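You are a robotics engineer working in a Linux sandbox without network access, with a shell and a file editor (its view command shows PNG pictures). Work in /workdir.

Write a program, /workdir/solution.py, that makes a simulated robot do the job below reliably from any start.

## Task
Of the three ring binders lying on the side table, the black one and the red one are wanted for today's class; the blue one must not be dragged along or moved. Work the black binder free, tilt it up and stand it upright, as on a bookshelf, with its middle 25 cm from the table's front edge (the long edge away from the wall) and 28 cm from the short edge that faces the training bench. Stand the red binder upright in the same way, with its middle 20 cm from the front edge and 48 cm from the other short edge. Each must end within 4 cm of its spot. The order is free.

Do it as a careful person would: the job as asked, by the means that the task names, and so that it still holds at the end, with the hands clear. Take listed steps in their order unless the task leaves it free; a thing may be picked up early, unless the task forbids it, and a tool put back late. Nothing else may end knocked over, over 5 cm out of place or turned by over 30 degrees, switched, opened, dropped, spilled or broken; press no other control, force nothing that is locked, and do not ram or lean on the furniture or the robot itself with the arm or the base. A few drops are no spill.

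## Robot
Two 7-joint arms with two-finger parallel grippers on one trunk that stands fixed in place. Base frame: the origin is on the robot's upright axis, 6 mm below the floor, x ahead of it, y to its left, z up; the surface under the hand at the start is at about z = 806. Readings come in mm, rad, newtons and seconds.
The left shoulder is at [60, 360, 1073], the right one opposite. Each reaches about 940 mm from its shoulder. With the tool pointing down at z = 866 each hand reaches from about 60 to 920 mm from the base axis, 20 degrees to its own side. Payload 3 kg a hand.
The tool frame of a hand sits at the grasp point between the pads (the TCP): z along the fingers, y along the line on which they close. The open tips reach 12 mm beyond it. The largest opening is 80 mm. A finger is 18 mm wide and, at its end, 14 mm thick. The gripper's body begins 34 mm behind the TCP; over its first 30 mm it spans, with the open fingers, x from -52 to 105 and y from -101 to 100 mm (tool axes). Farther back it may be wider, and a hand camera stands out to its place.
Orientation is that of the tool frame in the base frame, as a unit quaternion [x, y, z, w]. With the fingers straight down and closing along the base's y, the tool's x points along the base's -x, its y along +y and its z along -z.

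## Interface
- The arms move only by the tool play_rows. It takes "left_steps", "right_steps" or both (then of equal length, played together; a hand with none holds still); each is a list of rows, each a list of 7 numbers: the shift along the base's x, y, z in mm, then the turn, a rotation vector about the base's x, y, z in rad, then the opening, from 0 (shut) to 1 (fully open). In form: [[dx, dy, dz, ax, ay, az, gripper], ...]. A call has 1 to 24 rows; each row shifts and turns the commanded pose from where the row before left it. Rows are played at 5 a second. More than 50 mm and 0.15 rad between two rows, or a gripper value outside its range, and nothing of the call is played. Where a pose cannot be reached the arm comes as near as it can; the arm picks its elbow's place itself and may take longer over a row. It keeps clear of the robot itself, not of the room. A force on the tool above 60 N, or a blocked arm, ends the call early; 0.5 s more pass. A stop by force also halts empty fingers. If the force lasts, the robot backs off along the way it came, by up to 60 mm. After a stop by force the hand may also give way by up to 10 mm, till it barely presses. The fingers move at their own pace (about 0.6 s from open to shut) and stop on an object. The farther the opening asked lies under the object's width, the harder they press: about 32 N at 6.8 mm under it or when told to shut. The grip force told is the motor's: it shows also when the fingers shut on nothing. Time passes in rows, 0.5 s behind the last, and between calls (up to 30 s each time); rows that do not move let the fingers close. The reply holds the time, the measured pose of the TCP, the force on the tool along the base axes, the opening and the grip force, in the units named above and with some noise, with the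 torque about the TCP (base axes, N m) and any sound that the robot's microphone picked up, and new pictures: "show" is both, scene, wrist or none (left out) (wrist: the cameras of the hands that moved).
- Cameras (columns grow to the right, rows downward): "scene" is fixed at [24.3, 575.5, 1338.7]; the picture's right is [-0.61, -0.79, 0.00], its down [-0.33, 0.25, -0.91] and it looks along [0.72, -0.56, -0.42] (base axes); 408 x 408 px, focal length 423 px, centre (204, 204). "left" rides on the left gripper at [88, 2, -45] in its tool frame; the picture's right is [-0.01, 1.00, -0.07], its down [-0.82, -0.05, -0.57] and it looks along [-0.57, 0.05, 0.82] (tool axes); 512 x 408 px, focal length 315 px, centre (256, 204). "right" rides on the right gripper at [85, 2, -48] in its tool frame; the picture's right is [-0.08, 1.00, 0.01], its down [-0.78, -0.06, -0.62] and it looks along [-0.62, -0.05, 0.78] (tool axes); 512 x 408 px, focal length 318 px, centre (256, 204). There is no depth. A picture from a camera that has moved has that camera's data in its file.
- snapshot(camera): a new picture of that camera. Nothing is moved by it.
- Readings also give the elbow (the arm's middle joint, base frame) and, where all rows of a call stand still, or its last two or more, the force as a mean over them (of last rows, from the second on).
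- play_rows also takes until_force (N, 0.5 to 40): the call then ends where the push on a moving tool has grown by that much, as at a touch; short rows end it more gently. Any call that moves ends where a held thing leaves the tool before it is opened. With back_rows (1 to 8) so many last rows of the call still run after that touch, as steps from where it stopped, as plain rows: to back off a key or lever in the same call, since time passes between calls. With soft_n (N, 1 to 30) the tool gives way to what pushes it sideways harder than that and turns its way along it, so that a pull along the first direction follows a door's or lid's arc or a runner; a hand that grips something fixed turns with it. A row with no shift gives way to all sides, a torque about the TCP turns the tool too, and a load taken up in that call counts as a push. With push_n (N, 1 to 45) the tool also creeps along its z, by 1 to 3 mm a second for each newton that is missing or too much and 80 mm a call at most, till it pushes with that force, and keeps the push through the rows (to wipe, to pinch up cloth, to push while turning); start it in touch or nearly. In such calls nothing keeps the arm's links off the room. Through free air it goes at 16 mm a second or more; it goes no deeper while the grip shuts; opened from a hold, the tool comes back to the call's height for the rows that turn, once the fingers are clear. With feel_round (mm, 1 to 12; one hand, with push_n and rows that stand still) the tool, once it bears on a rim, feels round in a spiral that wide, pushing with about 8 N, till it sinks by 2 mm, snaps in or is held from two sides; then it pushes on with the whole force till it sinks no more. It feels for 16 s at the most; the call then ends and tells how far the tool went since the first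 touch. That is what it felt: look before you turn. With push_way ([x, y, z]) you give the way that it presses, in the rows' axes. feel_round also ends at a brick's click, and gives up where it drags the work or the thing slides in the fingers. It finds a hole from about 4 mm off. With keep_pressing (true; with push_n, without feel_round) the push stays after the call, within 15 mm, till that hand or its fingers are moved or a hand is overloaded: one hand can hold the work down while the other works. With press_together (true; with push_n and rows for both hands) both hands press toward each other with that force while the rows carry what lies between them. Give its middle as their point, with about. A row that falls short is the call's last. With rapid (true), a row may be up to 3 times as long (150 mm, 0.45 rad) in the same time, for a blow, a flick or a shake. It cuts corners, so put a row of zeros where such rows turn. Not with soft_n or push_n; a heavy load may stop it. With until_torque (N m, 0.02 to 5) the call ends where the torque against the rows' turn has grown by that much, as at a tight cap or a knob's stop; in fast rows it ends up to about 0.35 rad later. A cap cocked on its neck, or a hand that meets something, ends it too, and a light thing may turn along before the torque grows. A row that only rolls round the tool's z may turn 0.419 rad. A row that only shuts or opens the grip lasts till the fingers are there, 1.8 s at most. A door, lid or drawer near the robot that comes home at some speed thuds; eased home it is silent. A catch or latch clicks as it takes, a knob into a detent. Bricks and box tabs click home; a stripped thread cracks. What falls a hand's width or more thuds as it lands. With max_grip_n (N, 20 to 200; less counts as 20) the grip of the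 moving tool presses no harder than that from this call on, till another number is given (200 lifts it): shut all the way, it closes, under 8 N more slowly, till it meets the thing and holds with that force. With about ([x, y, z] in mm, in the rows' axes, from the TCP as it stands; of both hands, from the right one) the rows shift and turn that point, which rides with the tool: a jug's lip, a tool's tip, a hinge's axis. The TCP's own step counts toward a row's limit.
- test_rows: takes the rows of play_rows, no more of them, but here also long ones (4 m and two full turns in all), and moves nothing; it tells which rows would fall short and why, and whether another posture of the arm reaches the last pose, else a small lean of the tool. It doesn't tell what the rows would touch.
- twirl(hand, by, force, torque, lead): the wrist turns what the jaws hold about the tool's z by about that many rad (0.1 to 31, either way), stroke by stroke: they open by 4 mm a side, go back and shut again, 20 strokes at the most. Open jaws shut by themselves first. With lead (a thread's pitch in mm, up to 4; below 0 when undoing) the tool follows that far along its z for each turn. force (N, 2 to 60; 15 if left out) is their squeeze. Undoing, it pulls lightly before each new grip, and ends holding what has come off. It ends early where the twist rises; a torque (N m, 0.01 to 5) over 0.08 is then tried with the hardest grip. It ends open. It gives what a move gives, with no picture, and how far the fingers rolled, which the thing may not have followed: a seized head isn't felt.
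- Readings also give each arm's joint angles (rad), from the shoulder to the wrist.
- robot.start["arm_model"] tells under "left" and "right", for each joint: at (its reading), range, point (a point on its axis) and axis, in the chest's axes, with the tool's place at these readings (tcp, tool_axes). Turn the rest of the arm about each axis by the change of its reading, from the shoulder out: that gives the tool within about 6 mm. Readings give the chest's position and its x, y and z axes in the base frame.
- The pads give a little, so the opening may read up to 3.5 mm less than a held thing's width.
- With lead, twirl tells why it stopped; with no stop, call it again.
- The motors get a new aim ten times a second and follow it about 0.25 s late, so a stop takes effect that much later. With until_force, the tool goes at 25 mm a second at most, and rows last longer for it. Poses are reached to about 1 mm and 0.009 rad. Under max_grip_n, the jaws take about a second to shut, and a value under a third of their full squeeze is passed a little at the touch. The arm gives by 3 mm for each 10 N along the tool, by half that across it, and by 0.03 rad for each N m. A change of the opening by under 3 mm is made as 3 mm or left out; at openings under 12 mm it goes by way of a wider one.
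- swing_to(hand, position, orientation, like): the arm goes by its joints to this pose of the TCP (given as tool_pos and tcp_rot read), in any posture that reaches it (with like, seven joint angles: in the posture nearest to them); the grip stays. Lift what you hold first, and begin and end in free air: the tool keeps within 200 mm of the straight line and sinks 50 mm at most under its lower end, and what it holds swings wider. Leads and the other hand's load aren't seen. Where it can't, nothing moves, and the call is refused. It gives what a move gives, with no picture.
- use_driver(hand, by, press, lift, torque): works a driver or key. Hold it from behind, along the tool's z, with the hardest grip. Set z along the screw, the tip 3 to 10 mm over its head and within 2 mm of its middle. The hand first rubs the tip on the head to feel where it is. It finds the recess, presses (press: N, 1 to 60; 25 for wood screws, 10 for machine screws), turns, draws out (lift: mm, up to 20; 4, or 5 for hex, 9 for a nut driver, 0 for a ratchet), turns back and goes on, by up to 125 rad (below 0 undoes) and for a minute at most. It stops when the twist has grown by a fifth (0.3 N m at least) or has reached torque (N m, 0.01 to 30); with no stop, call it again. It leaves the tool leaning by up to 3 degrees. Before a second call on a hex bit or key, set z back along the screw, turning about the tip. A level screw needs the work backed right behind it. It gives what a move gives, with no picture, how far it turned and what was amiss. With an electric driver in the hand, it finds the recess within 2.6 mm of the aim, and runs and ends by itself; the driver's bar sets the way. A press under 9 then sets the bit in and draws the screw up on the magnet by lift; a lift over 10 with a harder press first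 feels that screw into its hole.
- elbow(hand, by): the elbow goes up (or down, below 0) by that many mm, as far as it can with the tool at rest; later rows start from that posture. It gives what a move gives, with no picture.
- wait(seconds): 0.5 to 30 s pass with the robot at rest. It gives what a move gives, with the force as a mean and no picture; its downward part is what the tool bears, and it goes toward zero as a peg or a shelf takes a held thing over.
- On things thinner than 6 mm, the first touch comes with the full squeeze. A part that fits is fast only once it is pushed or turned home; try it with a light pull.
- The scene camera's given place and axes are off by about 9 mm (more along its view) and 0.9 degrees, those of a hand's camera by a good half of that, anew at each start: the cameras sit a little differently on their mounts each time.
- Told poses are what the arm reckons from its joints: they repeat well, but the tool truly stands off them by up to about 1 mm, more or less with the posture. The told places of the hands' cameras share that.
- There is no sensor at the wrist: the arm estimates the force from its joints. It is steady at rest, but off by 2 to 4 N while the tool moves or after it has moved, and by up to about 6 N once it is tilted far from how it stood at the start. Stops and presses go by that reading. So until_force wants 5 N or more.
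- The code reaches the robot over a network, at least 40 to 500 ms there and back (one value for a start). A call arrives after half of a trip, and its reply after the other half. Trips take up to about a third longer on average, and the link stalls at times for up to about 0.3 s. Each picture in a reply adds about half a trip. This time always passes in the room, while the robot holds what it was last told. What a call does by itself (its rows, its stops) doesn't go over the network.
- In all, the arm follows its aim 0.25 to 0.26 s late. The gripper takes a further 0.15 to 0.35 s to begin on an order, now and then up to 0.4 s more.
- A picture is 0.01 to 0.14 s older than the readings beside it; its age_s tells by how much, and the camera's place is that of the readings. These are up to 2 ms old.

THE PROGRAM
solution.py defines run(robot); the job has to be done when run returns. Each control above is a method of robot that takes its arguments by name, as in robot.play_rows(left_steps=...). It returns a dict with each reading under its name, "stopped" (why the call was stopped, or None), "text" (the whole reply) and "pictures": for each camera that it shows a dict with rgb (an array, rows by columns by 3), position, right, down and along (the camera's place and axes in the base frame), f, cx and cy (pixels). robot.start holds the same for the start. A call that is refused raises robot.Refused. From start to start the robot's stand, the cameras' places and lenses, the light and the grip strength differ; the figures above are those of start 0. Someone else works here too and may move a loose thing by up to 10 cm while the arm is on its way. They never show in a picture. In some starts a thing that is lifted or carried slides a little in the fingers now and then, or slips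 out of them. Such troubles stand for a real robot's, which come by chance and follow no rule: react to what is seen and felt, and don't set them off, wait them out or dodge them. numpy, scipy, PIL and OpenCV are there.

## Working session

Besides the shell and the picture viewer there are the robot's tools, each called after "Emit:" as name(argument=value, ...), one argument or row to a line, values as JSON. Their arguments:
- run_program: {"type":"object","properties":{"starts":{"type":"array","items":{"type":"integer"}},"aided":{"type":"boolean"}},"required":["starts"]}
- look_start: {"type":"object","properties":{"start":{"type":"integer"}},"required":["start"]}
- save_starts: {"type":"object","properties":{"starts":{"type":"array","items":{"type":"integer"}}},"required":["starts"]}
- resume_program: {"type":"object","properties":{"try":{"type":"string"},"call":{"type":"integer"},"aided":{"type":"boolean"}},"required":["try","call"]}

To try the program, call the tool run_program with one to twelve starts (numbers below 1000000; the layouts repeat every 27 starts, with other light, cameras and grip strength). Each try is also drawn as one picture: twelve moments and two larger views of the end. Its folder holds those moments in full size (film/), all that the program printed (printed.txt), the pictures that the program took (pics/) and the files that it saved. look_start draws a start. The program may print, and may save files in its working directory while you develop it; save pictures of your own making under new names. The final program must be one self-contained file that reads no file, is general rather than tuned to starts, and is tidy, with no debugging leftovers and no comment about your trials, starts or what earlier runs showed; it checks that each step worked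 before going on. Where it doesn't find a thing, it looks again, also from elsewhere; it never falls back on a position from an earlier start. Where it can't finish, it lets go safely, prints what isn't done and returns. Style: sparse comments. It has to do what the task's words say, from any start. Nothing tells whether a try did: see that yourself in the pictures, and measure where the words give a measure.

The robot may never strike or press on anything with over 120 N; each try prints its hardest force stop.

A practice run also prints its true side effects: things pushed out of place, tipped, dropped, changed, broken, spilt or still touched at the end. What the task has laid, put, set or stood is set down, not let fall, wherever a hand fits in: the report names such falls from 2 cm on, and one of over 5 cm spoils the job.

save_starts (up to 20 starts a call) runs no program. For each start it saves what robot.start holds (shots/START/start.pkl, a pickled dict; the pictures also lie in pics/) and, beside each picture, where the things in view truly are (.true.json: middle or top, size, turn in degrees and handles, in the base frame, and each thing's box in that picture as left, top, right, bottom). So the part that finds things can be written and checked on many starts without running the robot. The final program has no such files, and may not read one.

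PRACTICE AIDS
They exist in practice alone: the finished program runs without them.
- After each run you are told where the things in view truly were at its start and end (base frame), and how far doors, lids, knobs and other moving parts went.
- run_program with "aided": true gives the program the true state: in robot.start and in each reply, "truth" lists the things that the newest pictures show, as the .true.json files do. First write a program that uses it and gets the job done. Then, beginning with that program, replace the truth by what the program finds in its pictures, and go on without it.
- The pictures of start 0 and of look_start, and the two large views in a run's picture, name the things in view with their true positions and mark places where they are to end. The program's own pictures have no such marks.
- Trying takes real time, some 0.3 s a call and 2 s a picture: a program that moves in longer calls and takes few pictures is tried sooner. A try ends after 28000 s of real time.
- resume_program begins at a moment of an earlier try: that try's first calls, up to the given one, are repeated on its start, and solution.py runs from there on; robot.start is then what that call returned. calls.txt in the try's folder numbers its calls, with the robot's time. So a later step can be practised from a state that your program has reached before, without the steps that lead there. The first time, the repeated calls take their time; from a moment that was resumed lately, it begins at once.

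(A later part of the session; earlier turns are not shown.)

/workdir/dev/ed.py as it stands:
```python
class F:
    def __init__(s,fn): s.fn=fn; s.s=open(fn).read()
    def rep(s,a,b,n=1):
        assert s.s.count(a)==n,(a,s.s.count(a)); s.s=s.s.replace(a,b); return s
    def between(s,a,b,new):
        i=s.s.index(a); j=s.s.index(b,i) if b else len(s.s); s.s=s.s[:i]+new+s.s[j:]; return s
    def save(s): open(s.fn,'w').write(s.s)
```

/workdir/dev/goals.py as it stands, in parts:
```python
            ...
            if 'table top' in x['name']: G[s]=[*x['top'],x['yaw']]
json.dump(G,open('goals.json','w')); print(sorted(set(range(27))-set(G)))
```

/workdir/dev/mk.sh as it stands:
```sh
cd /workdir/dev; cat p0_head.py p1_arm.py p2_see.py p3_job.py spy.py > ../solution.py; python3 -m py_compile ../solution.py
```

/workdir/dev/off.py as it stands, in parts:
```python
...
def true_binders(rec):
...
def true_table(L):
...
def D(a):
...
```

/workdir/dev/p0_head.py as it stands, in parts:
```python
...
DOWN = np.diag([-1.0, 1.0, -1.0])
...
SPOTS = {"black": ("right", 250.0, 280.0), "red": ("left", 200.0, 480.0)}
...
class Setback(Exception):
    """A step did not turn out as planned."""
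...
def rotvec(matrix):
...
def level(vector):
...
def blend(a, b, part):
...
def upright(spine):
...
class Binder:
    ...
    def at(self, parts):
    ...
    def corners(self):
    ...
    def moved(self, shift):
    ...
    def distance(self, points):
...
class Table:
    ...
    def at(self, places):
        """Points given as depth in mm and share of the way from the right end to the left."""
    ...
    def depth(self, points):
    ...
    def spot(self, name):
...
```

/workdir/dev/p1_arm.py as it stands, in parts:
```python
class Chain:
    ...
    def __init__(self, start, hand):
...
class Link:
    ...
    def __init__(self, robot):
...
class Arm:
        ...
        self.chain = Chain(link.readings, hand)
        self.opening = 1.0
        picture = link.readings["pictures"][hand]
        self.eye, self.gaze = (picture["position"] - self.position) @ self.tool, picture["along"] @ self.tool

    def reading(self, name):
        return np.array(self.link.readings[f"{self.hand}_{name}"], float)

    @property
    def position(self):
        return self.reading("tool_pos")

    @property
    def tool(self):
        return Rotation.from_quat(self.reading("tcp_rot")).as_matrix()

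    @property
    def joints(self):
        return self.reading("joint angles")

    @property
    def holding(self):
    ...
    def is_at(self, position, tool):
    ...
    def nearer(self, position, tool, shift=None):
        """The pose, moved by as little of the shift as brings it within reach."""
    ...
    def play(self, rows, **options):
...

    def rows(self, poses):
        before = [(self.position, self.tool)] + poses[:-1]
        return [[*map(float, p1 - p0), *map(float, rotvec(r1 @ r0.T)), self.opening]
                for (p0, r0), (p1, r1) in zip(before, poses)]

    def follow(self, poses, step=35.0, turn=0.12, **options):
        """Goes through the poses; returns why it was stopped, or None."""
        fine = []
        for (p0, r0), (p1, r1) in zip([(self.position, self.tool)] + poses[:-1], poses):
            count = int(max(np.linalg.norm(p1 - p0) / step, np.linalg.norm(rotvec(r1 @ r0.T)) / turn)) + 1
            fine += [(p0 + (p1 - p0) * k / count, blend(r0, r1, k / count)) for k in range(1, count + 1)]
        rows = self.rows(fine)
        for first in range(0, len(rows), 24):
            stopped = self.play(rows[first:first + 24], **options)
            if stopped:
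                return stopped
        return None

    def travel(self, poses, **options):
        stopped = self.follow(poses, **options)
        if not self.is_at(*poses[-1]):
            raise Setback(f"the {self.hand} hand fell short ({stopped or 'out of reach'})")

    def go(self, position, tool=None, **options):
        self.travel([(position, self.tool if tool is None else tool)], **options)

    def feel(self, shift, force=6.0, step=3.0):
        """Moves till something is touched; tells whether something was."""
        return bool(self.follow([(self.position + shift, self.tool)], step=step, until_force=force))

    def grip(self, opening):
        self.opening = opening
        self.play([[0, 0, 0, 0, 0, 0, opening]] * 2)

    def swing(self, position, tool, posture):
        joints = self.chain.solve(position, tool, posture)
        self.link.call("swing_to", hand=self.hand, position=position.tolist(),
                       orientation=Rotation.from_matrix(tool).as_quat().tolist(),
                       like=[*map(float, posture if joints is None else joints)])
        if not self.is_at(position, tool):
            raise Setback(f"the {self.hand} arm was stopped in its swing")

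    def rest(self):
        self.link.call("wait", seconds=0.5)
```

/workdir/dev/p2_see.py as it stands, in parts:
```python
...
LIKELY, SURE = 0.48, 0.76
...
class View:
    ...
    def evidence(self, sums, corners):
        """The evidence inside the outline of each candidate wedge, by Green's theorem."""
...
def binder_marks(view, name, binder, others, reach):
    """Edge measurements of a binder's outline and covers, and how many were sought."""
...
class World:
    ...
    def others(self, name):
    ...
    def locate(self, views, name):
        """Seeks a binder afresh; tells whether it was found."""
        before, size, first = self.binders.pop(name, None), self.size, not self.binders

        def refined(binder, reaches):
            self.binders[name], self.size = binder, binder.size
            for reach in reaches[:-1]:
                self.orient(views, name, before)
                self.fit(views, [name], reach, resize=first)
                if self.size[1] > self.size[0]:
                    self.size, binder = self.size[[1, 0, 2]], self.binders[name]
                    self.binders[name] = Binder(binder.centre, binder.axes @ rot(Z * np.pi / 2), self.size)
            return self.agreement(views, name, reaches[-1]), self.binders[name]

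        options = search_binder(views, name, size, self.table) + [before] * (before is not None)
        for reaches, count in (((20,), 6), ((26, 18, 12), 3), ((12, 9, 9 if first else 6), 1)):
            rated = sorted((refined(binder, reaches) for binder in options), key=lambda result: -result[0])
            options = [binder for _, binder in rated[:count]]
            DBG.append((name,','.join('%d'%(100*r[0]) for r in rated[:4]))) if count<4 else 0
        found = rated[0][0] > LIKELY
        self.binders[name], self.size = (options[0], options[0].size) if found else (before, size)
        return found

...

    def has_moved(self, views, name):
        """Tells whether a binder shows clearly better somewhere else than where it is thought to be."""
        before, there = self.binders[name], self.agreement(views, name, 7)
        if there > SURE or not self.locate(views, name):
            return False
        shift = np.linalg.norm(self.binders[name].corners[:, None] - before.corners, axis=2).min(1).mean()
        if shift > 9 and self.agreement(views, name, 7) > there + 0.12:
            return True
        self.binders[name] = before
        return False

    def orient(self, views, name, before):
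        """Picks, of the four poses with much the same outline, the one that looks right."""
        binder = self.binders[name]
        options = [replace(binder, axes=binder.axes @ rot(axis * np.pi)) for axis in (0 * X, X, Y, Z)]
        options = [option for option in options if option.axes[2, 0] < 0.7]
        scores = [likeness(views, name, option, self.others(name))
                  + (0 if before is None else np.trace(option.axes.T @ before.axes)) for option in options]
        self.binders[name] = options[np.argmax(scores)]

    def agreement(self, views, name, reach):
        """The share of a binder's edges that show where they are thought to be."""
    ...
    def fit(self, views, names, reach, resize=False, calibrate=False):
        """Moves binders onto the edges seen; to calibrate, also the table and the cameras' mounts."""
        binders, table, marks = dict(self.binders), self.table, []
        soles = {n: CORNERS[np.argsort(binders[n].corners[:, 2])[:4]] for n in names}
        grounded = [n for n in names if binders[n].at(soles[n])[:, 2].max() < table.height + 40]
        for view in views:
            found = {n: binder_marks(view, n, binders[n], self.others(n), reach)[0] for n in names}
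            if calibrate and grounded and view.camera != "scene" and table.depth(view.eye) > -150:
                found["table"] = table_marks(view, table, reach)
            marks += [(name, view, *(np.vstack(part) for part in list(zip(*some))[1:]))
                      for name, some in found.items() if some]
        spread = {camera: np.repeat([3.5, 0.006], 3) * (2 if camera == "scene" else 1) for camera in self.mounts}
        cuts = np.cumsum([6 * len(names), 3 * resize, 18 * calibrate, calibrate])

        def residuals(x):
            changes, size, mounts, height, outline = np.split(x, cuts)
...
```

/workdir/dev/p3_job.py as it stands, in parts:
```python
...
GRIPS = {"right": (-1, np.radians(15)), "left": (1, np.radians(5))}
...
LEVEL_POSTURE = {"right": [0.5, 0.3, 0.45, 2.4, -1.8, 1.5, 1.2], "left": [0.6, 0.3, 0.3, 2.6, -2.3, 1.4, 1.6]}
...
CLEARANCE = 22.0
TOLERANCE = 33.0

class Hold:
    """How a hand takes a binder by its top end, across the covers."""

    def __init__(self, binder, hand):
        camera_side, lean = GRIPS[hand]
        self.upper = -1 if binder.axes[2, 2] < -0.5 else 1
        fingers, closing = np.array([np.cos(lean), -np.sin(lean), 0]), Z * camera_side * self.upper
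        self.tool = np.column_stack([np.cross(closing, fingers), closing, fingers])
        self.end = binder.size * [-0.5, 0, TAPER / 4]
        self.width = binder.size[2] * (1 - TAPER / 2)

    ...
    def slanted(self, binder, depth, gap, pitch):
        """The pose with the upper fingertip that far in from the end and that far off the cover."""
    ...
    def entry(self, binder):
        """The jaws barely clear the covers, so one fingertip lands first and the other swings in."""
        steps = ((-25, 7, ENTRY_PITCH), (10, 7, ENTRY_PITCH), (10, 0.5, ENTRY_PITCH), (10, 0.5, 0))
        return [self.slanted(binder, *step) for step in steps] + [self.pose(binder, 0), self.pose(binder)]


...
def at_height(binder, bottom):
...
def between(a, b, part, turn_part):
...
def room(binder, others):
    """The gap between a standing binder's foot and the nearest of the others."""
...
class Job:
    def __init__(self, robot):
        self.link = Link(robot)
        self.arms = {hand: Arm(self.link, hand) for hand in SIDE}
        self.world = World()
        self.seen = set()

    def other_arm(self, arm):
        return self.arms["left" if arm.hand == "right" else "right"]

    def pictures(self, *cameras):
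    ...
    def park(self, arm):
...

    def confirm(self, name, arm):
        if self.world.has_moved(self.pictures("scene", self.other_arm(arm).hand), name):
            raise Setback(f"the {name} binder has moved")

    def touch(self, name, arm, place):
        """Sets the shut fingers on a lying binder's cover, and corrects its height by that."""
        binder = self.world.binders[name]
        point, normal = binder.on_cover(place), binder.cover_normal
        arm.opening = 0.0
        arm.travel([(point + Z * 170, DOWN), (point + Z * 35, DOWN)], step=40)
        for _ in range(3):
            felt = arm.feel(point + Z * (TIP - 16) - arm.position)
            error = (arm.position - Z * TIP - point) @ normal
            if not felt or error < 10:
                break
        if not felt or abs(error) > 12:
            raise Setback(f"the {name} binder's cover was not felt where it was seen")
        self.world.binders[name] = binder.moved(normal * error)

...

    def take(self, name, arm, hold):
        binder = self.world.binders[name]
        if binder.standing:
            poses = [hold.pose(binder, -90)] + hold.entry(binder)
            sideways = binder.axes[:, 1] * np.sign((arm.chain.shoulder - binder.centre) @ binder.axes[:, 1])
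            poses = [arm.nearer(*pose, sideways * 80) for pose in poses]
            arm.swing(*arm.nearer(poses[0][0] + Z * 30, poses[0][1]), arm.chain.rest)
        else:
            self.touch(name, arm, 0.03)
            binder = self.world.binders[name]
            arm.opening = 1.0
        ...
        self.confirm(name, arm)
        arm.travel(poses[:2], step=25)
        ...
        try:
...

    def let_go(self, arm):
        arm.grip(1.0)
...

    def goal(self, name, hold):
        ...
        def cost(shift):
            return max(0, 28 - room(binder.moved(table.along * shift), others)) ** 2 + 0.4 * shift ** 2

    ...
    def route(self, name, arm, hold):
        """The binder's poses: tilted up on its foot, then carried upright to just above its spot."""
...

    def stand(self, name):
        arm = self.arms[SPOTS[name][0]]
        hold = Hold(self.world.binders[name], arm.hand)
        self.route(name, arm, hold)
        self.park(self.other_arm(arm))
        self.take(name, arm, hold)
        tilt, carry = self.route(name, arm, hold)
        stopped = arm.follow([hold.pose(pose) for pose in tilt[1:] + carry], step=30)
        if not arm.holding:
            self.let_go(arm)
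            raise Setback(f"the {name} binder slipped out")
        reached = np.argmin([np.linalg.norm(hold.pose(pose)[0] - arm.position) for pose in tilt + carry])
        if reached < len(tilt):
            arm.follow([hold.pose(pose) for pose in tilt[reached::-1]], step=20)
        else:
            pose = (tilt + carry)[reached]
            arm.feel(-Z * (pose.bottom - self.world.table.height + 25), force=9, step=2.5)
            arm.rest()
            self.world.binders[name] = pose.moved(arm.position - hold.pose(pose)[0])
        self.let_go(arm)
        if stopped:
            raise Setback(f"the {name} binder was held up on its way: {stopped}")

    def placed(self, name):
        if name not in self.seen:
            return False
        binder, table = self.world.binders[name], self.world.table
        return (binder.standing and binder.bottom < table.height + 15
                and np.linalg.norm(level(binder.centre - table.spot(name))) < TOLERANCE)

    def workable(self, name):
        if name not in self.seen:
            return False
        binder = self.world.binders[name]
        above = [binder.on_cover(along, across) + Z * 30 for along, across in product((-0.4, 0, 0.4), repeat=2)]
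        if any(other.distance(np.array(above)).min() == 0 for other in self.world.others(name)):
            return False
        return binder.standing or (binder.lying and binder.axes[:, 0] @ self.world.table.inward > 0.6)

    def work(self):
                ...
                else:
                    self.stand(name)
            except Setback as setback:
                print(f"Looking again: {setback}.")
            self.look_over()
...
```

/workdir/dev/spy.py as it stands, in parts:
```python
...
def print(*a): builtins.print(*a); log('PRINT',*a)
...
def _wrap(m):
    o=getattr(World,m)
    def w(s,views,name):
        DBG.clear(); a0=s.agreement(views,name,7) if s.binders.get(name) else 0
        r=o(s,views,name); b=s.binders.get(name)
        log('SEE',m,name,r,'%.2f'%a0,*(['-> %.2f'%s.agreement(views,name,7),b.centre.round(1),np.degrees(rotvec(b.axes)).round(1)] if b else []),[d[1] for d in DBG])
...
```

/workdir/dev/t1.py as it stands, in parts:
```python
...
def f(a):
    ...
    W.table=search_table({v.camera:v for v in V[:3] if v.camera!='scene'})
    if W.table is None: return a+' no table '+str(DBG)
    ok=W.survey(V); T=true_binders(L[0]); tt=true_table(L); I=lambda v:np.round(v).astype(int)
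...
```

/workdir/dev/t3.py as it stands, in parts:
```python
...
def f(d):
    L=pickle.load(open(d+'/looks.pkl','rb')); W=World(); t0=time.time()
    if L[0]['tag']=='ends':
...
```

```bash
cd /workdir/dev && cp p2_see.py /tmp/p2_v1.py && python3 - <<'E'
from ed import F
F('p2_see.py').rep("""            found = {n: binder_marks(view, n, binders[n], self.others(n), reach)[0] for n in names}
""","""            far = calibrate and view.camera == "scene"
            found = {n: binder_marks(view, n, binders[n], self.others(n), reach * (1 + far))[0] for n in names}
""").rep("""if calibrate and grounded and view.camera != "scene" and""","""if calibrate and grounded and not far and""").save()
E
time python3 t3.py '016*' '015*' '011_start3[1349]' '011_start40'
```

```text
016_start111 all 0.96 0.91 0.91 scene 0.99 1.00 0.98 park 0.87 1.00 0.99 [-2  2  5] [-15  -5   0] [-1  1  2] [-1  1  2] [-1  0  7]
016_start112 all 0.92 0.87 0.73 scene 0.94 0.78 0.61 park 0.88 0.88 0.72 [-1 -2  4] [ 9  8 -1] [-2  0  2] [-2  0  4] [-2  0  9]
015_start108 all 0.86 0.81 0.93 scene 0.81 0.62 0.97 park 0.86 0.71 0.80 [ 2  1 -1] [ 2 -4 -3]
015_start109 all 0.92 0.77 0.93 scene 0.75 0.73 0.85 park 0.84 0.71 0.82 [3 0 1] [ 6  2 -5]
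015_start110 all 0.88 0.79 0.94 scene 0.91 0.63 1.00 park 0.93 0.72 0.94 [ -8  -1 -10] [ 4 -9 -1]
015_start111 all 0.96 0.91 0.91 scene 0.99 1.00 0.95 park 0.88 0.91 0.99 [-1  3  6] [-15  -5  -1]
015_start112 all 0.92 0.86 0.73 scene 0.94 0.78 0.61 park 0.87 0.87 0.73 [-1 -1  3] [8 8 0]
015_start113 all 0.93 0.92 0.91 scene 1.00 1.00 0.98 park 0.91 0.81 0.84 [-1 -4  4] [ 9 -1 -2]
015_start114 all 0.93 0.86 0.91 scene 0.85 0.87 0.77 park 0.92 0.85 0.93 [-4 -5  7] [-3 -1 10]
015_start115 all 0.83 0.88 0.76 scene 0.67 0.81 0.76 park 0.78 0.78 0.84 [-2  1 15] [1 2 5]
015_start116 all 0.94 0.80 0.92 scene 0.85 0.74 0.96 park 0.87 0.74 0.90 [ 1 -2  7] [-17   0   0]
015_start117 all 0.89 0.82 0.94 scene 0.78 0.83 0.84 park 0.81 0.77 0.91 [ 0 -3 -4] [  0 -23  -1]
015_start118 all 0.93 0.79 0.94 scene 0.90 0.72 0.94 park 0.78 0.57 0.88 [ 1  6 11] [-5  5 -3]
015_start119 all 0.86 0.91 0.80 scene 0.99 1.00 0.90 park 0.85 0.80 0.43 [0 3 7] [-7 -3 10]
011_start31 all 0.84 0.86 0.75 scene 0.72 0.75 0.56 park 0.82 0.77 0.67 [ 2  4 -4] [-4 -3 -9] [-1  0  3] [-1 -1  4] [0 0 4]
011_start33 all 0.89 0.87 0.89 scene 0.88 0.92 0.71 park 0.89 0.87 0.79 [-5 -3  5] [  5  -8 -15] [-1  0  1] [0 0 1] [ 0 -1  6]
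011_start34 all 0.91 0.89 0.83 scene 0.92 0.80 0.65 park 0.94 0.80 0.74 [-1 -4 -6] [4 0 8] [-1 -1  2] [0 0 2] [-1 -1  2]
011_start39 all 0.87 0.89 0.77 scene 0.75 0.90 0.56 park 0.83 0.75 0.62 [-3  1 12] [ 9  4 22] [-2  0  0] [-1 -1  1] [-1  0  1]
011_start40 all 0.89 0.90 0.72 scene 0.79 0.84 0.63 park 0.85 0.82 0.77 [ 1  0 10] [ 4 -4 -8] [-1 -1  4] [-1 -1  4] [-12  16   4]
real	3m37.608s
user	7m1.459s
sys	0m0.341s
```

```bash
cd /workdir/runs && for s in 108 109 110 111 112 113 116 117; do echo == $s; grep -E ' stand(/feel|/rest|/let_go/grip)? \[|take/grip' 015_start$s/log.txt | sed 's/ q \[.*\]//' | cut -c1-200; done
```

```text
== 108
   83.4 r stand/take/grip [447.0, 46.6, 913.8] f [-1.9, 5.1, -1.9] w 69.1 52.6 
   89.7 r stand [634.3, 15.6, 1202.3] f [0.9, 2.8, -16.0] w 69.1 52.7 
   96.0 r stand [799.2, -265.2, 1200.7] f [0.6, 0.9, -17.4] w 69.1 52.6 
   98.6 r stand [821.5, -343.5, 1128.1] f [1.4, 2.4, -16.2] w 69.1 51.8 
   101.8 r stand/feel [821.2, -343.2, 1105.9] f [1.3, 0.2, -15.1] w 69.1 52.4 stopped in row 12 (right hand): the force on the tool changed by as much as was asked; the commanded pose now 
   105.0 r stand/let_go/grip [821.6, -343.6, 1105.4] f [0.1, 0.4, 3.3] w 80.0 0.0 
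   137.1 l stand/take/grip [498.4, 100.1, 840.1] f [0.7, -1.0, 1.4] w 69.1 52.5 
   143.6 l stand [708.8, 146.9, 1128.4] f [-0.3, -0.4, -16.8] w 69.0 51.6 
   149.1 l stand [717.5, 385.9, 1127.7] f [-1.9, -1.0, -18.1] w 69.0 51.4 
   150.0 l stand [717.6, 385.7, 1127.6] f [-1.1, -0.9, -18.3] w 69.0 51.2 
   152.3 l stand/feel [717.6, 386.1, 1113.9] f [-1.0, 0.8, -17.2] w 69.0 51.6 stopped in row 8 (left hand): the force on the tool changed by as much as was asked; the commanded pose now li
   154.9 l stand/let_go/grip [716.9, 385.9, 1115.7] f [-0.6, -0.3, 0.3] w 80.0 0.0 
== 109
   75.9 r stand/take/grip [477.8, 70.6, 909.9] f [-2.5, 1.9, -2.0] w 67.7 36.4 
   82.3 r stand [627.8, 13.3, 1205.6] f [2.4, 1.4, -15.0] w 68.4 36.2 
   88.4 r stand [801.4, -295.3, 1206.7] f [0.1, 0.2, -15.8] w 67.4 35.3 
   90.6 r stand [813.6, -361.2, 1136.0] f [2.0, 1.3, -15.4] w 67.4 35.4 
   93.0 r stand/feel [813.1, -361.8, 1120.7] f [0.8, 0.9, -16.3] w 67.4 35.6 stopped in row 9 (right hand): the force on the tool changed by as much as was asked; the commanded pose now l
   96.1 r stand/let_go/grip [813.4, -361.9, 1120.4] f [-0.2, 1.5, -1.1] w 79.4 0.1 
   125.1 l stand/take/grip [524.6, 122.2, 836.7] f [-1.1, 0.4, -5.8] w 67.4 36.2 
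   131.5 l stand [744.9, 151.9, 1136.4] f [0.3, 0.5, -19.1] w 68.2 36.4 
   137.0 l stand [773.7, 378.5, 1136.6] f [0.1, 0.5, -18.0] w 67.4 35.1 
   137.8 l stand [773.7, 378.3, 1136.7] f [0.2, 1.5, -17.9] w 67.4 35.5 
   138.8 l stand/feel [774.0, 378.8, 1136.7] f [0.1, 1.3, -15.3] w 67.2 34.6 stopped in row 2 (left hand): the force on the tool changed by as much as was asked; the commanded pose now li
   142.0 l stand/let_go/grip [774.0, 378.5, 1135.3] f [0.4, 1.0, 0.7] w 79.9 0.0 
== 110
   77.6 r stand/take/grip [485.1, 70.2, 912.7] f [0.8, -0.1, -1.0] w 70.0 35.8 
   84.6 r stand [649.0, 15.3, 1189.2] f [-1.8, 0.0, -17.1] w 70.2 35.5 
   90.0 r stand [827.3, -253.0, 1188.2] f [-0.2, 0.9, -17.9] w 70.2 35.9 
   92.5 r stand [840.1, -295.0, 1115.0] f [-0.7, -2.4, -16.9] w 70.2 36.0 
   95.8 r stand/feel [839.7, -294.6, 1091.5] f [-1.6, -0.7, -12.9] w 70.2 36.2 stopped in row 13 (right hand): the force on the tool changed by as much as was asked; the commanded pose now 
   99.0 r stand/let_go/grip [839.4, -296.2, 1090.7] f [-0.7, 1.6, 0.4] w 80.0 0.0 
   132.0 l stand/take/grip [534.3, 178.9, 840.5] f [1.2, -5.7, -3.8] w 70.0 35.9 
   137.6 l stand [739.6, 212.6, 1130.7] f [-1.6, 0.2, 5.1] w 0.0 21.3 stopped in row 22 (left hand): the held thing left the tool; the commanded pose is now the measured one
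   140.8 l stand/let_go/grip [739.7, 213.2, 1129.6] f [-1.0, -0.4, 0.5] w 80.0 0.0 
   166.3 l stand/take/grip [743.3, 208.5, 1092.1] f [-3.1, -0.5, 1.6] w 70.0 36.1 
   173.1 l stand [754.7, 426.0, 1119.2] f [-0.5, -2.7, 4.0] w 71.7 35.8 
   174.3 l stand [755.8, 446.1, 1119.2] f [-1.4, -1.3, 3.8] w 71.7 35.9 
   175.8 l stand/feel [755.3, 447.2, 1119.2] f [-2.2, -0.4, -7.9] w 71.7 35.8 stopped in row 4 (left hand): the force on the tool changed by as much as was asked; the commanded pose now li
   178.1 l stand/let_go/grip [756.7, 447.1, 1119.1] f [-0.7, -1.5, -1.6] w 79.8 0.1 
== 111
   77.2 r stand/take/grip [435.7, 100.2, 903.9] f [3.0, 0.1, -1.4] w 69.9 65.4 
   83.7 r stand [585.7, 67.9, 1199.7] f [1.6, 1.3, -10.0] w 69.9 66.2 
   89.8 r stand [816.3, -246.1, 1174.7] f [0.6, 0.4, -9.7] w 69.9 65.9 
   91.0 r stand [816.2, -245.6, 1126.8] f [2.5, 1.9, -10.2] w 69.9 66.3 
   94.1 r stand/feel [816.3, -245.7, 1105.0] f [0.4, -0.1, -7.3] w 69.9 65.7 stopped in row 13 (right hand): the force on the tool changed by as much as was asked; the commanded pose now 
   96.6 r stand/let_go/grip [816.4, -245.4, 1105.2] f [0.7, 0.0, -2.4] w 79.9 0.1 
   128.0 l stand/take/grip [485.0, 211.5, 830.5] f [1.4, 0.9, -2.9] w 69.9 65.9 
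   133.2 l stand [641.2, 240.6, 1122.2] f [-1.7, -2.9, -0.7] w 72.1 0.7 stopped in row 21 (left hand): the force on the tool passed its limit at 60 N (the readings are from after the
   139.3 l stand [484.9, 211.3, 828.5] f [1.1, 2.7, 0.0] w 69.9 66.3 
   141.2 l stand/let_go/grip [484.7, 211.0, 828.3] f [1.3, 2.8, 0.8] w 79.9 0.0 
   174.3 l stand/take/grip [507.0, 213.3, 830.6] f [1.2, 3.1, -0.4] w 69.9 65.8 
   180.2 l stand [701.9, 255.5, 1132.6] f [-2.4, -3.3, 4.9] w 69.4 66.1 
   185.6 l stand [711.4, 486.1, 1132.7] f [-2.6, -2.4, 6.0] w 69.4 66.2 
   186.4 l stand [711.5, 486.0, 1132.6] f [-2.0, -2.7, 8.2] w 69.4 65.7 
   187.6 l stand/feel [710.9, 485.9, 1132.5] f [-0.7, -0.9, 0.3] w 69.4 66.1 stopped in row 3 (left hand): the force on the tool changed by as much as was asked; the commanded pose now li
   190.8 l stand/let_go/grip [710.8, 486.4, 1131.2] f [-0.2, 0.4, 1.7] w 79.9 0.1 
== 112
   77.1 r stand/take/grip [465.8, -115.8, 912.8] f [1.2, 4.1, 2.0] w 72.4 48.8 
   83.6 r stand [728.3, -183.7, 1196.7] f [0.5, 0.8, -15.2] w 72.1 48.7 
   89.1 r stand [785.6, -448.2, 1170.1] f [2.6, 1.1, -15.3] w 72.1 48.0 
   91.0 r stand [784.8, -448.4, 1120.0] f [0.7, -0.7, -14.9] w 72.1 48.5 
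   93.7 r stand/feel [784.7, -447.8, 1102.6] f [0.2, 0.9, -12.5] w 72.1 47.6 stopped in row 11 (right hand): the force on the tool changed by as much as was asked; the commanded pose now 
   96.3 r stand/let_go/grip [784.9, -447.8, 1102.7] f [-0.3, 0.6, -0.1] w 80.1 0.1 
   127.3 l stand/take/grip [536.5, 66.9, 835.3] f [1.9, 0.0, -1.1] w 72.1 48.8 
   133.8 l stand [755.5, 78.9, 1122.7] f [2.3, -1.0, -13.1] w 72.1 48.4 
   137.8 l stand [774.6, 180.0, 1130.4] f [1.4, -0.7, 1.2] w 72.1 0.1 stopped in row 18 (left hand): the force on the tool passed its limit at 60 N (the readings are from after the
   139.1 l stand/feel [775.3, 181.9, 1135.0] f [2.9, 1.2, 4.3] w 0.0 37.2 stopped in row 4 (left hand): the force on the tool changed by as much as was asked; the commanded pose now li
   143.0 l stand/let_go/grip [776.1, 182.5, 1133.9] f [1.2, -1.2, 1.3] w 80.1 0.0 
   160.7 l stand/take/grip [780.8, 172.5, 1097.5] f [1.1, -1.1, 0.6] w 72.1 48.7 
   164.0 l stand [796.6, 273.0, 1136.9] f [1.8, -0.3, 0.2] w 0.0 37.7 stopped in row 11 (left hand): the held thing left the tool; the commanded pose is now the measured one
   165.6 l stand/let_go/grip [796.2, 273.7, 1136.1] f [1.2, -1.3, 1.7] w 79.4 0.0 
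   184.0 l stand/take/grip [793.3, 244.7, 1097.9] f [3.8, -1.8, 3.0] w 72.1 48.9 
   187.9 l stand [803.3, 302.4, 1120.4] f [1.7, -0.3, -13.9] w 72.1 49.0 
   190.9 l stand/feel [803.6, 302.2, 1098.0] f [2.9, -1.0, -11.2] w 72.1 49.0 stopped in row 12 (left hand): the force on the tool changed by as much as was asked; the commanded pose now l
   193.1 l stand/let_go/grip [802.7, 302.0, 1098.8] f [1.4, 0.1, 0.7] w 80.1 0.1 
== 113
   87.7 r stand/take/grip [504.7, -9.3, 906.3] f [-5.3, 1.8, -4.5] w 71.5 47.6 
   94.5 r stand [670.0, -55.2, 1206.8] f [0.5, 1.9, -8.3] w 71.5 47.8 
   100.3 r stand [830.5, -388.8, 1181.3] f [-0.3, 1.0, -6.0] w 71.5 47.7 
   101.8 r stand [841.7, -388.2, 1130.0] f [-1.8, 1.7, -6.8] w 71.5 47.6 
   105.5 r stand/feel [842.4, -388.3, 1102.6] f [-0.7, 1.0, -4.6] w 71.5 48.3 stopped in row 14 (right hand): the force on the tool changed by as much as was asked; the commanded pose now 
   108.4 r stand/let_go/grip [842.3, -388.3, 1102.9] f [-0.2, 0.6, -0.4] w 80.0 0.0 
   145.7 l stand/take/grip [559.4, 102.1, 831.3] f [0.4, 0.2, -3.9] w 71.5 47.9 
   152.6 l stand [771.7, 128.1, 1130.5] f [2.0, -2.0, -9.0] w 71.5 47.9 
   158.2 l stand [812.8, 351.8, 1130.2] f [0.0, -1.8, -7.0] w 71.5 48.4 
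   159.3 l stand [812.9, 351.5, 1130.1] f [0.2, -2.0, -7.0] w 71.5 48.1 
   162.9 l stand/feel [813.0, 352.0, 1102.7] f [-0.5, -1.6, -5.1] w 71.5 47.6 stopped in row 14 (left hand): the force on the tool changed by as much as was asked; the commanded pose now l
   166.0 l stand/let_go/grip [812.9, 351.3, 1103.3] f [0.9, -1.4, -1.1] w 80.0 0.2 
== 116
   73.7 r stand/take/grip [485.0, 87.9, 897.0] f [-2.6, -1.1, -5.1] w 67.2 29.5 
   79.4 r stand [626.8, 36.7, 1189.7] f [-0.4, 0.6, -18.0] w 67.2 29.5 
   85.5 r stand [815.4, -275.7, 1189.2] f [0.2, 0.5, -17.6] w 67.2 29.4 
   87.7 r stand [828.7, -342.5, 1117.5] f [0.7, 0.4, -20.0] w 67.2 29.6 
   90.1 r stand/feel [828.0, -343.3, 1102.5] f [0.6, -1.1, -12.4] w 67.2 29.7 stopped in row 9 (right hand): the force on the tool changed by as much as was asked; the commanded pose now l
   93.3 r stand/let_go/grip [828.5, -343.6, 1101.6] f [0.9, 0.8, -0.8] w 80.1 0.0 
   123.7 l stand/take/grip [532.5, 139.5, 824.7] f [-2.5, 1.7, -2.1] w 67.2 29.9 
   129.3 l stand [750.1, 173.2, 1116.2] f [-1.3, 1.0, -18.1] w 67.5 30.1 
   135.7 l stand [774.5, 409.4, 1117.3] f [0.5, 0.9, -18.2] w 67.5 30.7 
   136.4 l stand [774.5, 409.5, 1117.0] f [0.4, 0.9, -18.3] w 67.5 30.3 
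   139.1 l stand/feel [774.5, 409.2, 1099.6] f [-1.2, 1.2, -15.2] w 67.5 29.7 stopped in row 11 (left hand): the force on the tool changed by as much as was asked; the commanded pose now l
   142.3 l stand/let_go/grip [774.6, 409.4, 1098.8] f [-0.8, 0.6, 0.9] w 80.1 0.1 
== 117
   76.4 r stand/take/grip [459.3, 33.5, 919.3] f [0.2, 2.4, 0.4] w 73.6 37.0 
   83.7 r stand [646.0, -32.0, 1211.2] f [-1.5, 1.1, -8.2] w 73.6 37.0 
   89.2 r stand [750.7, -348.7, 1209.8] f [-1.6, 1.2, -10.5] w 73.6 37.7 
   91.6 r stand [758.0, -433.3, 1130.5] f [-1.4, 0.4, -10.2] w 73.6 37.4 
   95.0 r stand/feel [758.2, -433.9, 1104.3] f [-0.6, -0.2, -7.6] w 73.6 36.9 stopped in row 14 (right hand): the force on the tool changed by as much as was asked; the commanded pose now 
   98.1 r stand/let_go/grip [758.4, -434.0, 1103.0] f [-1.7, 1.0, 2.1] w 80.0 0.2 
   128.7 l stand/take/grip [517.1, 79.6, 839.9] f [-2.9, -1.2, -1.8] w 73.6 36.9 
   134.5 l stand [737.5, 87.8, 1130.7] f [-0.9, -0.4, -9.6] w 74.0 37.3 
   139.9 l stand [788.5, 320.5, 1136.0] f [-1.2, -2.7, 3.5] w 76.4 37.1 
   140.6 l stand [788.4, 320.4, 1136.0] f [-1.4, -2.8, 3.5] w 76.4 37.0 
   142.1 l stand/feel [788.5, 320.7, 1135.9] f [-1.6, -0.9, -1.8] w 76.4 37.3 stopped in row 4 (left hand): the force on the tool changed by as much as was asked; the commanded pose now li
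   144.9 l stand/let_go/grip [788.9, 321.3, 1135.4] f [-1.6, -1.8, 0.0] w 80.0 0.0 
```

```bash
cd /workdir/runs && ls 015_start111 016_start111; cat 015_start111/printed.txt; grep -n "60 N" -B6 -A12 016_start111/log.txt | sed 's/ q \[.*\]//' | cut -c1-420 | head -120
```

```text
015_start111:
calls.txt
film
film.png
log.txt
looks.pkl
pics
printed.txt
solution.py

016_start111:
calls.txt
film
film.png
log.txt
looks.pkl
pics
printed.txt
solution.py
Looking again: the red binder was held up on its way: stopped in row 21 (left hand): the force on the tool passed its limit at 60 N (the readings are from after the stop); the commanded pose is now the measured one.
The black binder stands on its spot.
The red binder stands on its spot.
```

```bash
cd /workdir/runs && grep -E "^ +T|l stand|PRINT" 016_start111/log.txt | sed 's/ q \[.*\]//' | cut -c1-220 | head -120; grep -n "60 N" 015_start11[12]/calls.txt | cut -c1-600; tail -5 015_start111/calls.txt | cut -c1-300
```

```text
        T [([630.0, 222.0, 826.0], 94.0, 90, [782.0, 869.0])]
        T [([630.0, 222.0, 826.0], 94.0, 90, [782.0, 869.0])]
        T [([630.0, 222.0, 826.0], 94.0, 90, [782.0, 869.0])]
        T [([630.0, 222.0, 826.0], 94.0, 90, [782.0, 869.0])]
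        T [([630.0, 222.0, 826.0], 94.0, 90, [782.0, 869.0])]
   116.4 l stand/take [549.2, 222.4, 1096.1] f [-2.5, -0.6, -0.3] w 79.9 0.1 
   120.2 l stand/take/swing [428.8, 201.5, 1006.2] f [0.9, 0.8, 1.9] w 79.9 0.0 
   122.7 l stand/take [417.8, 207.2, 834.9] f [-1.6, 1.1, 1.1] w 79.9 0.0 
   128.6 l stand/take [485.0, 211.4, 831.1] f [0.5, 1.4, 0.1] w 79.9 0.1 
   131.2 l stand/take/grip [484.4, 211.8, 831.3] f [1.8, 0.3, -1.2] w 69.9 65.9 
   132.7 l stand [492.8, 214.1, 877.5] f [1.3, 2.5, -7.9] w 69.9 65.7 
        T [([635.0, 225.0, 851.0], 170.0, 81, [782.0, 921.0])]
   134.2 l stand [509.2, 216.5, 924.1] f [-1.0, 1.8, -7.6] w 69.9 66.1 
        T [([646.0, 228.0, 876.0], 177.0, 72, [783.0, 969.0])]
   135.4 l stand [530.3, 219.3, 967.6] f [-2.3, 0.0, -8.0] w 69.9 65.6 
        T [([657.0, 231.0, 898.0], -180.0, 63, [783.0, 1013.0])]
   136.6 l stand [557.5, 223.8, 1009.6] f [-2.1, -0.1, -12.4] w 69.9 65.5 
        T [([674.0, 234.0, 923.0], -178.0, 54, [791.0, 1054.0])]
   137.9 l stand [585.4, 229.3, 1046.7] f [-0.3, 0.3, -14.5] w 69.9 65.6 
        T [([685.0, 240.0, 941.0], 180.0, 45, [790.0, 1093.0])]
   139.2 l stand [619.7, 236.2, 1100.7] f [-1.6, -1.4, -13.9] w 69.9 66.2 
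        T [([690.0, 244.0, 974.0], -179.0, 30, [808.0, 1141.0])]
   140.4 l stand [668.4, 246.7, 1128.2] f [-2.8, -0.6, -13.0] w 69.9 66.0 
        T [([697.0, 249.0, 986.0], -178.0, 12, [816.0, 1156.0])]
   141.7 l stand [702.2, 259.0, 1127.4] f [-1.2, -0.3, -12.2] w 69.9 66.5 
        T [([699.0, 258.0, 982.0], -173.0, 1, [816.0, 1149.0])]
   143.0 l stand [703.1, 280.1, 1127.9] f [-1.5, -2.3, -13.7] w 69.9 66.2 
        T [([699.0, 277.0, 983.0], -158.0, 1, [816.0, 1150.0])]
   145.1 l stand [703.6, 299.6, 1127.4] f [-3.1, -0.4, -14.8] w 69.9 66.1 
        T [([700.0, 295.0, 982.0], -143.0, 1, [815.0, 1149.0])]
   146.3 l stand [703.3, 319.7, 1126.7] f [-0.9, -1.8, -15.1] w 69.9 66.1 
        T [([701.0, 315.0, 982.0], -128.0, 1, [814.0, 1149.0])]
   147.7 l stand [705.1, 339.2, 1126.4] f [-0.4, -1.8, -12.0] w 69.9 65.6 
        T [([703.0, 333.0, 981.0], -113.0, 1, [814.0, 1148.0])]
   149.4 l stand [703.9, 358.9, 1131.4] f [-1.3, -2.5, 1.2] w 69.7 66.1 
        T [([707.0, 355.0, 959.0], -98.0, 0, [794.0, 1124.0])]
   150.7 l stand [705.2, 391.6, 1131.3] f [-2.8, -0.8, -1.1] w 69.7 65.7 
        T [([709.0, 388.0, 959.0], -88.0, 0, [794.0, 1124.0])]
   151.9 l stand [707.7, 449.9, 1131.4] f [-3.9, -2.8, 0.8] w 69.7 65.9 
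        T [([711.0, 446.0, 959.0], -88.0, 0, [794.0, 1124.0])]
   153.1 l stand [709.8, 488.2, 1131.6] f [-1.9, -2.8, -0.1] w 69.7 65.6 
        T [([713.0, 484.0, 959.0], -88.0, 0, [794.0, 1124.0])]
   153.9 l stand [709.8, 488.1, 1131.6] f [-1.5, -2.7, -0.3] w 69.7 65.4 
   155.2 l stand/feel [710.2, 489.0, 1131.3] f [-1.3, -0.2, -10.4] w 69.7 65.7 stopped in row 4 (left hand): the force on the tool changed by as much as was asked; the commanded pose now li
   157.7 l stand/let_go/grip [710.2, 488.5, 1131.1] f [-0.9, -0.4, 0.1] w 79.7 0.0 
   159.5 l stand/let_go [704.7, 488.5, 1191.2] f [0.3, -0.4, -1.9] w 79.7 0.0 
PRINT The black binder stands on its spot.
PRINT The red binder stands on its spot.
94 193.6 s play_rows
95 195.8 s swing_to
96 195.9 s snapshot
97 196.1 s snapshot
98 196.2 s snapshot
```

```bash
cd /workdir/dev && cat > t4.py <<'E'
from off import *
import json
exec(open('p3_job.py').read())
G=json.load(open('goals.json'))
for s in range(27,65):
    d=D(str(s)); 
    if s==37: d='/workdir/runs/011_start37'
    L=pickle.load(open(d+'/looks.pkl','rb')); T=true_binders(L[0]); tt=true_table(L)
    if not tt: print(s,'no table'); continue
    b=at_height(replace(T['black'],centre=tt.spot('black'),axes=upright(-tt.inward)),tt.height)
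    r=at_height(replace(T['red'],centre=tt.spot('red'),axes=upright(-tt.inward)),tt.height)
    outline = b.at([[0.4, across, cover] for across in np.linspace(-0.5, 0.5, 30) for cover in (-0.5, 0.5)])
    sg=(np.abs((outline-T['blue'].centre)@T['blue'].axes)-T['blue'].size/2)[:,:2].max(1).min()
    oth={}
    for rec in L:
        for x in rec['truth']:
            if 'binder' not in x['name'] and 'centre' in x and x['centre'][2]>780: oth[x['name']+str(x['centre'])]=x
    near=[]
    for g,n in ((b,'K'),(r,'R')):
        for x in oth.values():
            dd=g.distance(np.array(x['centre'],float))-max(x['size'][:2])/2
            if dd<25: near.append((n,x['name'][:22],int(dd),x['size']))
    print(s,s%27,'room %.0f'%sg,tt.spot('black').round(),'overhang %.0f %.0f'%(-tt.depth(T['black'].at([-.5,0,0])),-tt.depth(T['red'].at([-.5,0,0]))),near)
E
python3 t4.py
```

```text
27 0 room 28 [ 818. -349.  806.] overhang 63 59 []
28 1 room 23 [ 811. -360.  803.] overhang 39 65 []
29 2 room 16 [ 842. -290.  803.] overhang 54 54 []
30 3 room 24 [ 813. -247.  794.] overhang 74 65 []
31 4 room 10 [ 787. -439.  798.] overhang 64 63 []
32 5 room 19 [ 838. -387.  793.] overhang 77 65 []
33 6 room -16 [ 824. -234.  803.] overhang 13 48 []
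34 7 room 10 [ 846. -264.  795.] overhang 63 64 []
35 8 room 4 [ 826. -330.  791.] overhang 68 62 []
36 9 room 5 [ 759. -421.  802.] overhang 70 65 []
37 10 room -2 [ 806. -407.  795.] overhang 75 65 []
38 11 room 10 [ 800. -303.  796.] overhang 63 63 []
39 12 room 10 [ 813. -311.  802.] overhang 62 63 []
40 13 room 12 [ 741. -440.  809.] overhang 64 63 []
41 14 room 21 [ 771. -356.  807.] overhang 76 66 []
42 15 room 11 [ 816. -297.  810.] overhang 63 63 []
43 16 room 3 [ 794. -349.  800.] overhang 67 62 []
44 17 room -8 [ 778. -422.  793.] overhang 74 64 []
45 18 room 29 [ 785. -435.  791.] overhang 68 63 []
46 19 room 7 [ 792. -306.  800.] overhang 62 63 []
47 20 room 9 [ 803. -314.  804.] overhang 28 64 []
48 21 room 10 [ 742. -439.  806.] overhang 62 62 []
49 22 room -3 [ 769. -359.  801.] overhang 40 64 []
50 23 room 8 [ 830. -290.  799.] overhang 61 64 []
51 24 room -6 [ 789. -362.  806.] overhang 74 65 []
52 25 room 8 [ 836. -276.  797.] overhang 62 64 []
53 26 room 6 [ 786. -370.  793.] overhang 60 63 []
54 0 room 29 [ 818. -349.  806.] overhang 64 59 []
55 1 room 24 [ 811. -360.  803.] overhang 38 64 []
56 2 room 17 [ 842. -290.  803.] overhang 54 54 []
57 3 room 25 [ 813. -248.  794.] overhang 73 65 []
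58 4 room 10 [ 787. -438.  798.] overhang 64 63 []
59 5 room 17 [ 838. -388.  793.] overhang 75 65 []
60 6 room -17 [ 824. -234.  803.] overhang 13 48 []
61 7 room 10 [ 846. -264.  795.] overhang 63 63 []
62 8 room 4 [ 826. -330.  791.] overhang 68 62 []
63 9 room 5 [ 759. -421.  802.] overhang 70 65 []
64 10 room -2 [ 806. -407.  795.] overhang 73 65 []
```

```bash
cd /workdir/dev && python3 - <<'E'
from ed import F
F('p1_arm.py').between("    def rows(self, poses):","    def travel(","""    def rows(self, poses):
        before = [(self.position, self.tool)] + poses[:-1]
        return [[*map(float, p1 - p0), *map(float, rotvec(r1 @ r0.T)), self.opening]
                for (p0, r0), (p1, r1) in zip(before, poses)]

    def subdivided(self, poses, step, turn):
        fine = []
        for (p0, r0), (p1, r1) in zip([(self.position, self.tool)] + poses[:-1], poses):
            count = int(max(np.linalg.norm(p1 - p0) / step, np.linalg.norm(rotvec(r1 @ r0.T)) / turn)) + 1
            fine += [(p0 + (p1 - p0) * k / count, blend(r0, r1, k / count)) for k in range(1, count + 1)]
        return fine

    def follow(self, poses, step=35.0, turn=0.12, **options):
        \"\"\"Goes through the poses; returns why it was stopped, or None.\"\"\"
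        rows = self.rows(self.subdivided(poses, step, turn))
        for first in range(0, len(rows), 24):
            stopped = self.play(rows[first:first + 24], **options)
            if stopped:
                return stopped
        return None

    def carry(self, poses):
        \"\"\"Like follow, in short stretches, for as long as the load's weight is felt.\"\"\"
        fine, start, before = self.subdivided(poses, 13, 0.09), self.position, 0.0
        while self.load > np.clip(before - 5, 1, 4):
            if not fine:
                return None
            start, before = self.position, self.load
            stopped, fine = self.play(self.rows(fine[:5])), fine[5:]
            if stopped:
                return stopped
        # A load that has slid down drags and leans; going back a little rights it.
        self.follow([((start + self.position) / 2, self.tool)], step=8)
        return "its weight has gone from the hand"

    def set_down(self, drop):
        \"\"\"Lowers the load till the ground bears all of it.\"\"\"
        lowest = self.position[2] - drop
        if self.load > 1:
            self.feel(-Z * drop, force=9, step=2.5)
        for _ in range(int((self.position[2] - lowest) / 3)):
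            if self.load < -3 or self.play([[0, 0, -3, 0, 0, 0, self.opening]]):
                break

""").rep("""    @property
    def holding(self):""","""    @property
    def load(self):
        return -self.reading("wrist_force")[2]

    @property
    def holding(self):""").between("\n    def rest(self):",None,"").save()

F('p2_see.py').rep("""        self.binders[name], self.size = (options[0], options[0].size) if found else (before, size)
""","""        self.binders[name], self.size = (options[0], options[0].size) if found or not before else (before, size)
""").between("    def has_moved(","    def orient(","""    def has_moved(self, views, name, margin):
        \"\"\"Tells whether a binder shows better by that margin somewhere else than where it is thought to be.\"\"\"
        before, there = self.binders[name], self.agreement(views, name, 7)
        if there > SURE or not self.locate(views, name):
            return False
        shift = np.linalg.norm(self.binders[name].corners[:, None] - before.corners, axis=2).min(1).mean()
        gain = self.agreement(views, name, 7) - there
        self.binders[name] = before
        return shift > 9 and gain > margin

""").save()

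F('p3_job.py').rep("""        self.seen = set()

    def other_arm""","""        self.seen = set()
        self.alarms = 0
        self.allowed = {name: NEAR_ENOUGH for name in SPOTS}

    def other_arm""").rep("TOLERANCE = 33.0","NEAR_ENOUGH, TOO_FAR = 22.0, 35.0").between("    def confirm(","    def touch(","""    def confirm(self, name, arm):
        \"\"\"Checks that nobody has moved the binder; alarms in a row need ever stronger evidence.\"\"\"
        views = self.pictures("scene", self.other_arm(arm).hand)
        if self.world.has_moved(views, name, 0.13 * (1 + self.alarms)):
            self.alarms += 1
            raise Setback(f"the {name} binder has moved")

""").rep("max(0, 28 - room(","max(0, 23 - room(").between("    def stand(self","    def workable(","""    def stand(self, name):
        arm, table = self.arms[SPOTS[name][0]], self.world.table
        hold = Hold(self.world.binders[name], arm.hand)
        self.park(self.other_arm(arm))
        if self.world.binders[name].lying:
            self.touch(name, arm, 0.03)
        tilt, carry = self.route(name, arm, hold)
        self.allowed[name] = np.clip(self.miss(name, carry[-1]) + 8, NEAR_ENOUGH, TOO_FAR)
        self.approach(name, arm, hold)
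        try:
            self.take(name, arm, hold)
            poses = [hold.pose(pose) for pose in tilt + carry]
            stopped = arm.follow(poses[:len(tilt) + 1], step=24) or arm.carry(poses[len(tilt) + 1:])
            if not arm.holding:
                raise Setback(f"the {name} binder slipped out")
            reached = np.argmin([np.linalg.norm(position - arm.position) for position, _ in poses])
            if reached < len(tilt):
                arm.follow(poses[reached::-1], step=20)
            else:
                pose = carry[reached - len(tilt)]
                arm.set_down(pose.bottom - table.height + 25)
                self.world.binders[name] = at_height(pose.moved(arm.position - poses[reached][0]), table.height)
            if stopped:
                raise Setback(f"the {name} binder did not get all the way: {stopped}")
        finally:
            self.let_go(arm)

    def miss(self, name, binder):
        return np.linalg.norm(level(binder.centre - self.world.table.spot(name)))

    def placed(self, name):
        if name not in self.seen:
            return False
        binder = self.world.binders[name]
        on_table = binder.bottom < self.world.table.height + 15
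        return binder.standing and on_table and self.miss(name, binder) < self.allowed[name]

""").between("    def take(self","    def let_go(","""    def approach(self, name, arm, hold):
        binder = self.world.binders[name]
        arm.opening = 1.0
        if binder.standing:
            poses = [hold.reachable(arm, binder, hold.pose(binder, -90))]
            arm.swing(*arm.nearer(poses[0][0] + Z * 30, poses[0][1]), arm.chain.rest)
        else:
            arm.travel([(arm.position + Z * 40, DOWN), (arm.position + Z * 220 - X * 90, DOWN)])
            poses = [hold.slanted(binder, -30, 60, np.radians(22))]
            arm.swing(*hold.slanted(binder, -5, 170, np.radians(32)), LEVEL_POSTURE[arm.hand])
        self.confirm(name, arm)
        arm.travel(poses + hold.entry(binder)[:1], step=25)
        self.confirm(name, arm)

    def take(self, name, arm, hold):
        poses = hold.entry(self.world.binders[name])[1:]
        if arm.follow(poses, step=5, turn=0.05, until_force=25) or not arm.is_at(*poses[-1]):
            raise Setback(f"the fingers did not get round the {name} binder")
        arm.grip(0.0)
        if abs(arm.reading("width") - hold.width) > 8:
            raise Setback(f"the fingers missed the {name} binder")
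        self.confirm(name, arm)

""").rep("hold.reachable(arm, binder, hold.pose","hold.reachable(binder, hold.pose").rep("Hold(self.world.binders[name], arm.hand)","Hold(self.world.binders[name], arm)").rep("""    def __init__(self, binder, hand):
        camera_side, lean = GRIPS[hand]
""","""    def __init__(self, binder, arm):
        camera_side, lean = GRIPS[arm.hand]
        self.arm = arm
""").rep("""        return [self.slanted(binder, *step) for step in steps] + [self.pose(binder, 0), self.pose(binder)]
""","""        poses = [self.slanted(binder, *step) for step in steps] + [self.pose(binder, 0), self.pose(binder)]
        return [self.reachable(binder, pose) for pose in poses]

    def reachable(self, binder, pose):
        \"\"\"The pose, moved along the binder's top end if it is out of reach.\"\"\"
        spine = binder.axes[:, 1]
        return self.arm.nearer(*pose, spine * 80 * np.sign((self.arm.chain.shoulder - binder.centre) @ spine))
""").rep("""                    self.stand(name)
""","""                    self.stand(name)
                self.alarms = 0
""").save()
F('spy.py').rep("def w(s,views,name):","def w(s,views,name,*aa):").rep("r=o(s,views,name);","r=o(s,views,name,*aa);").save()
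E
sh mk.sh
```

```text
(no output)
```

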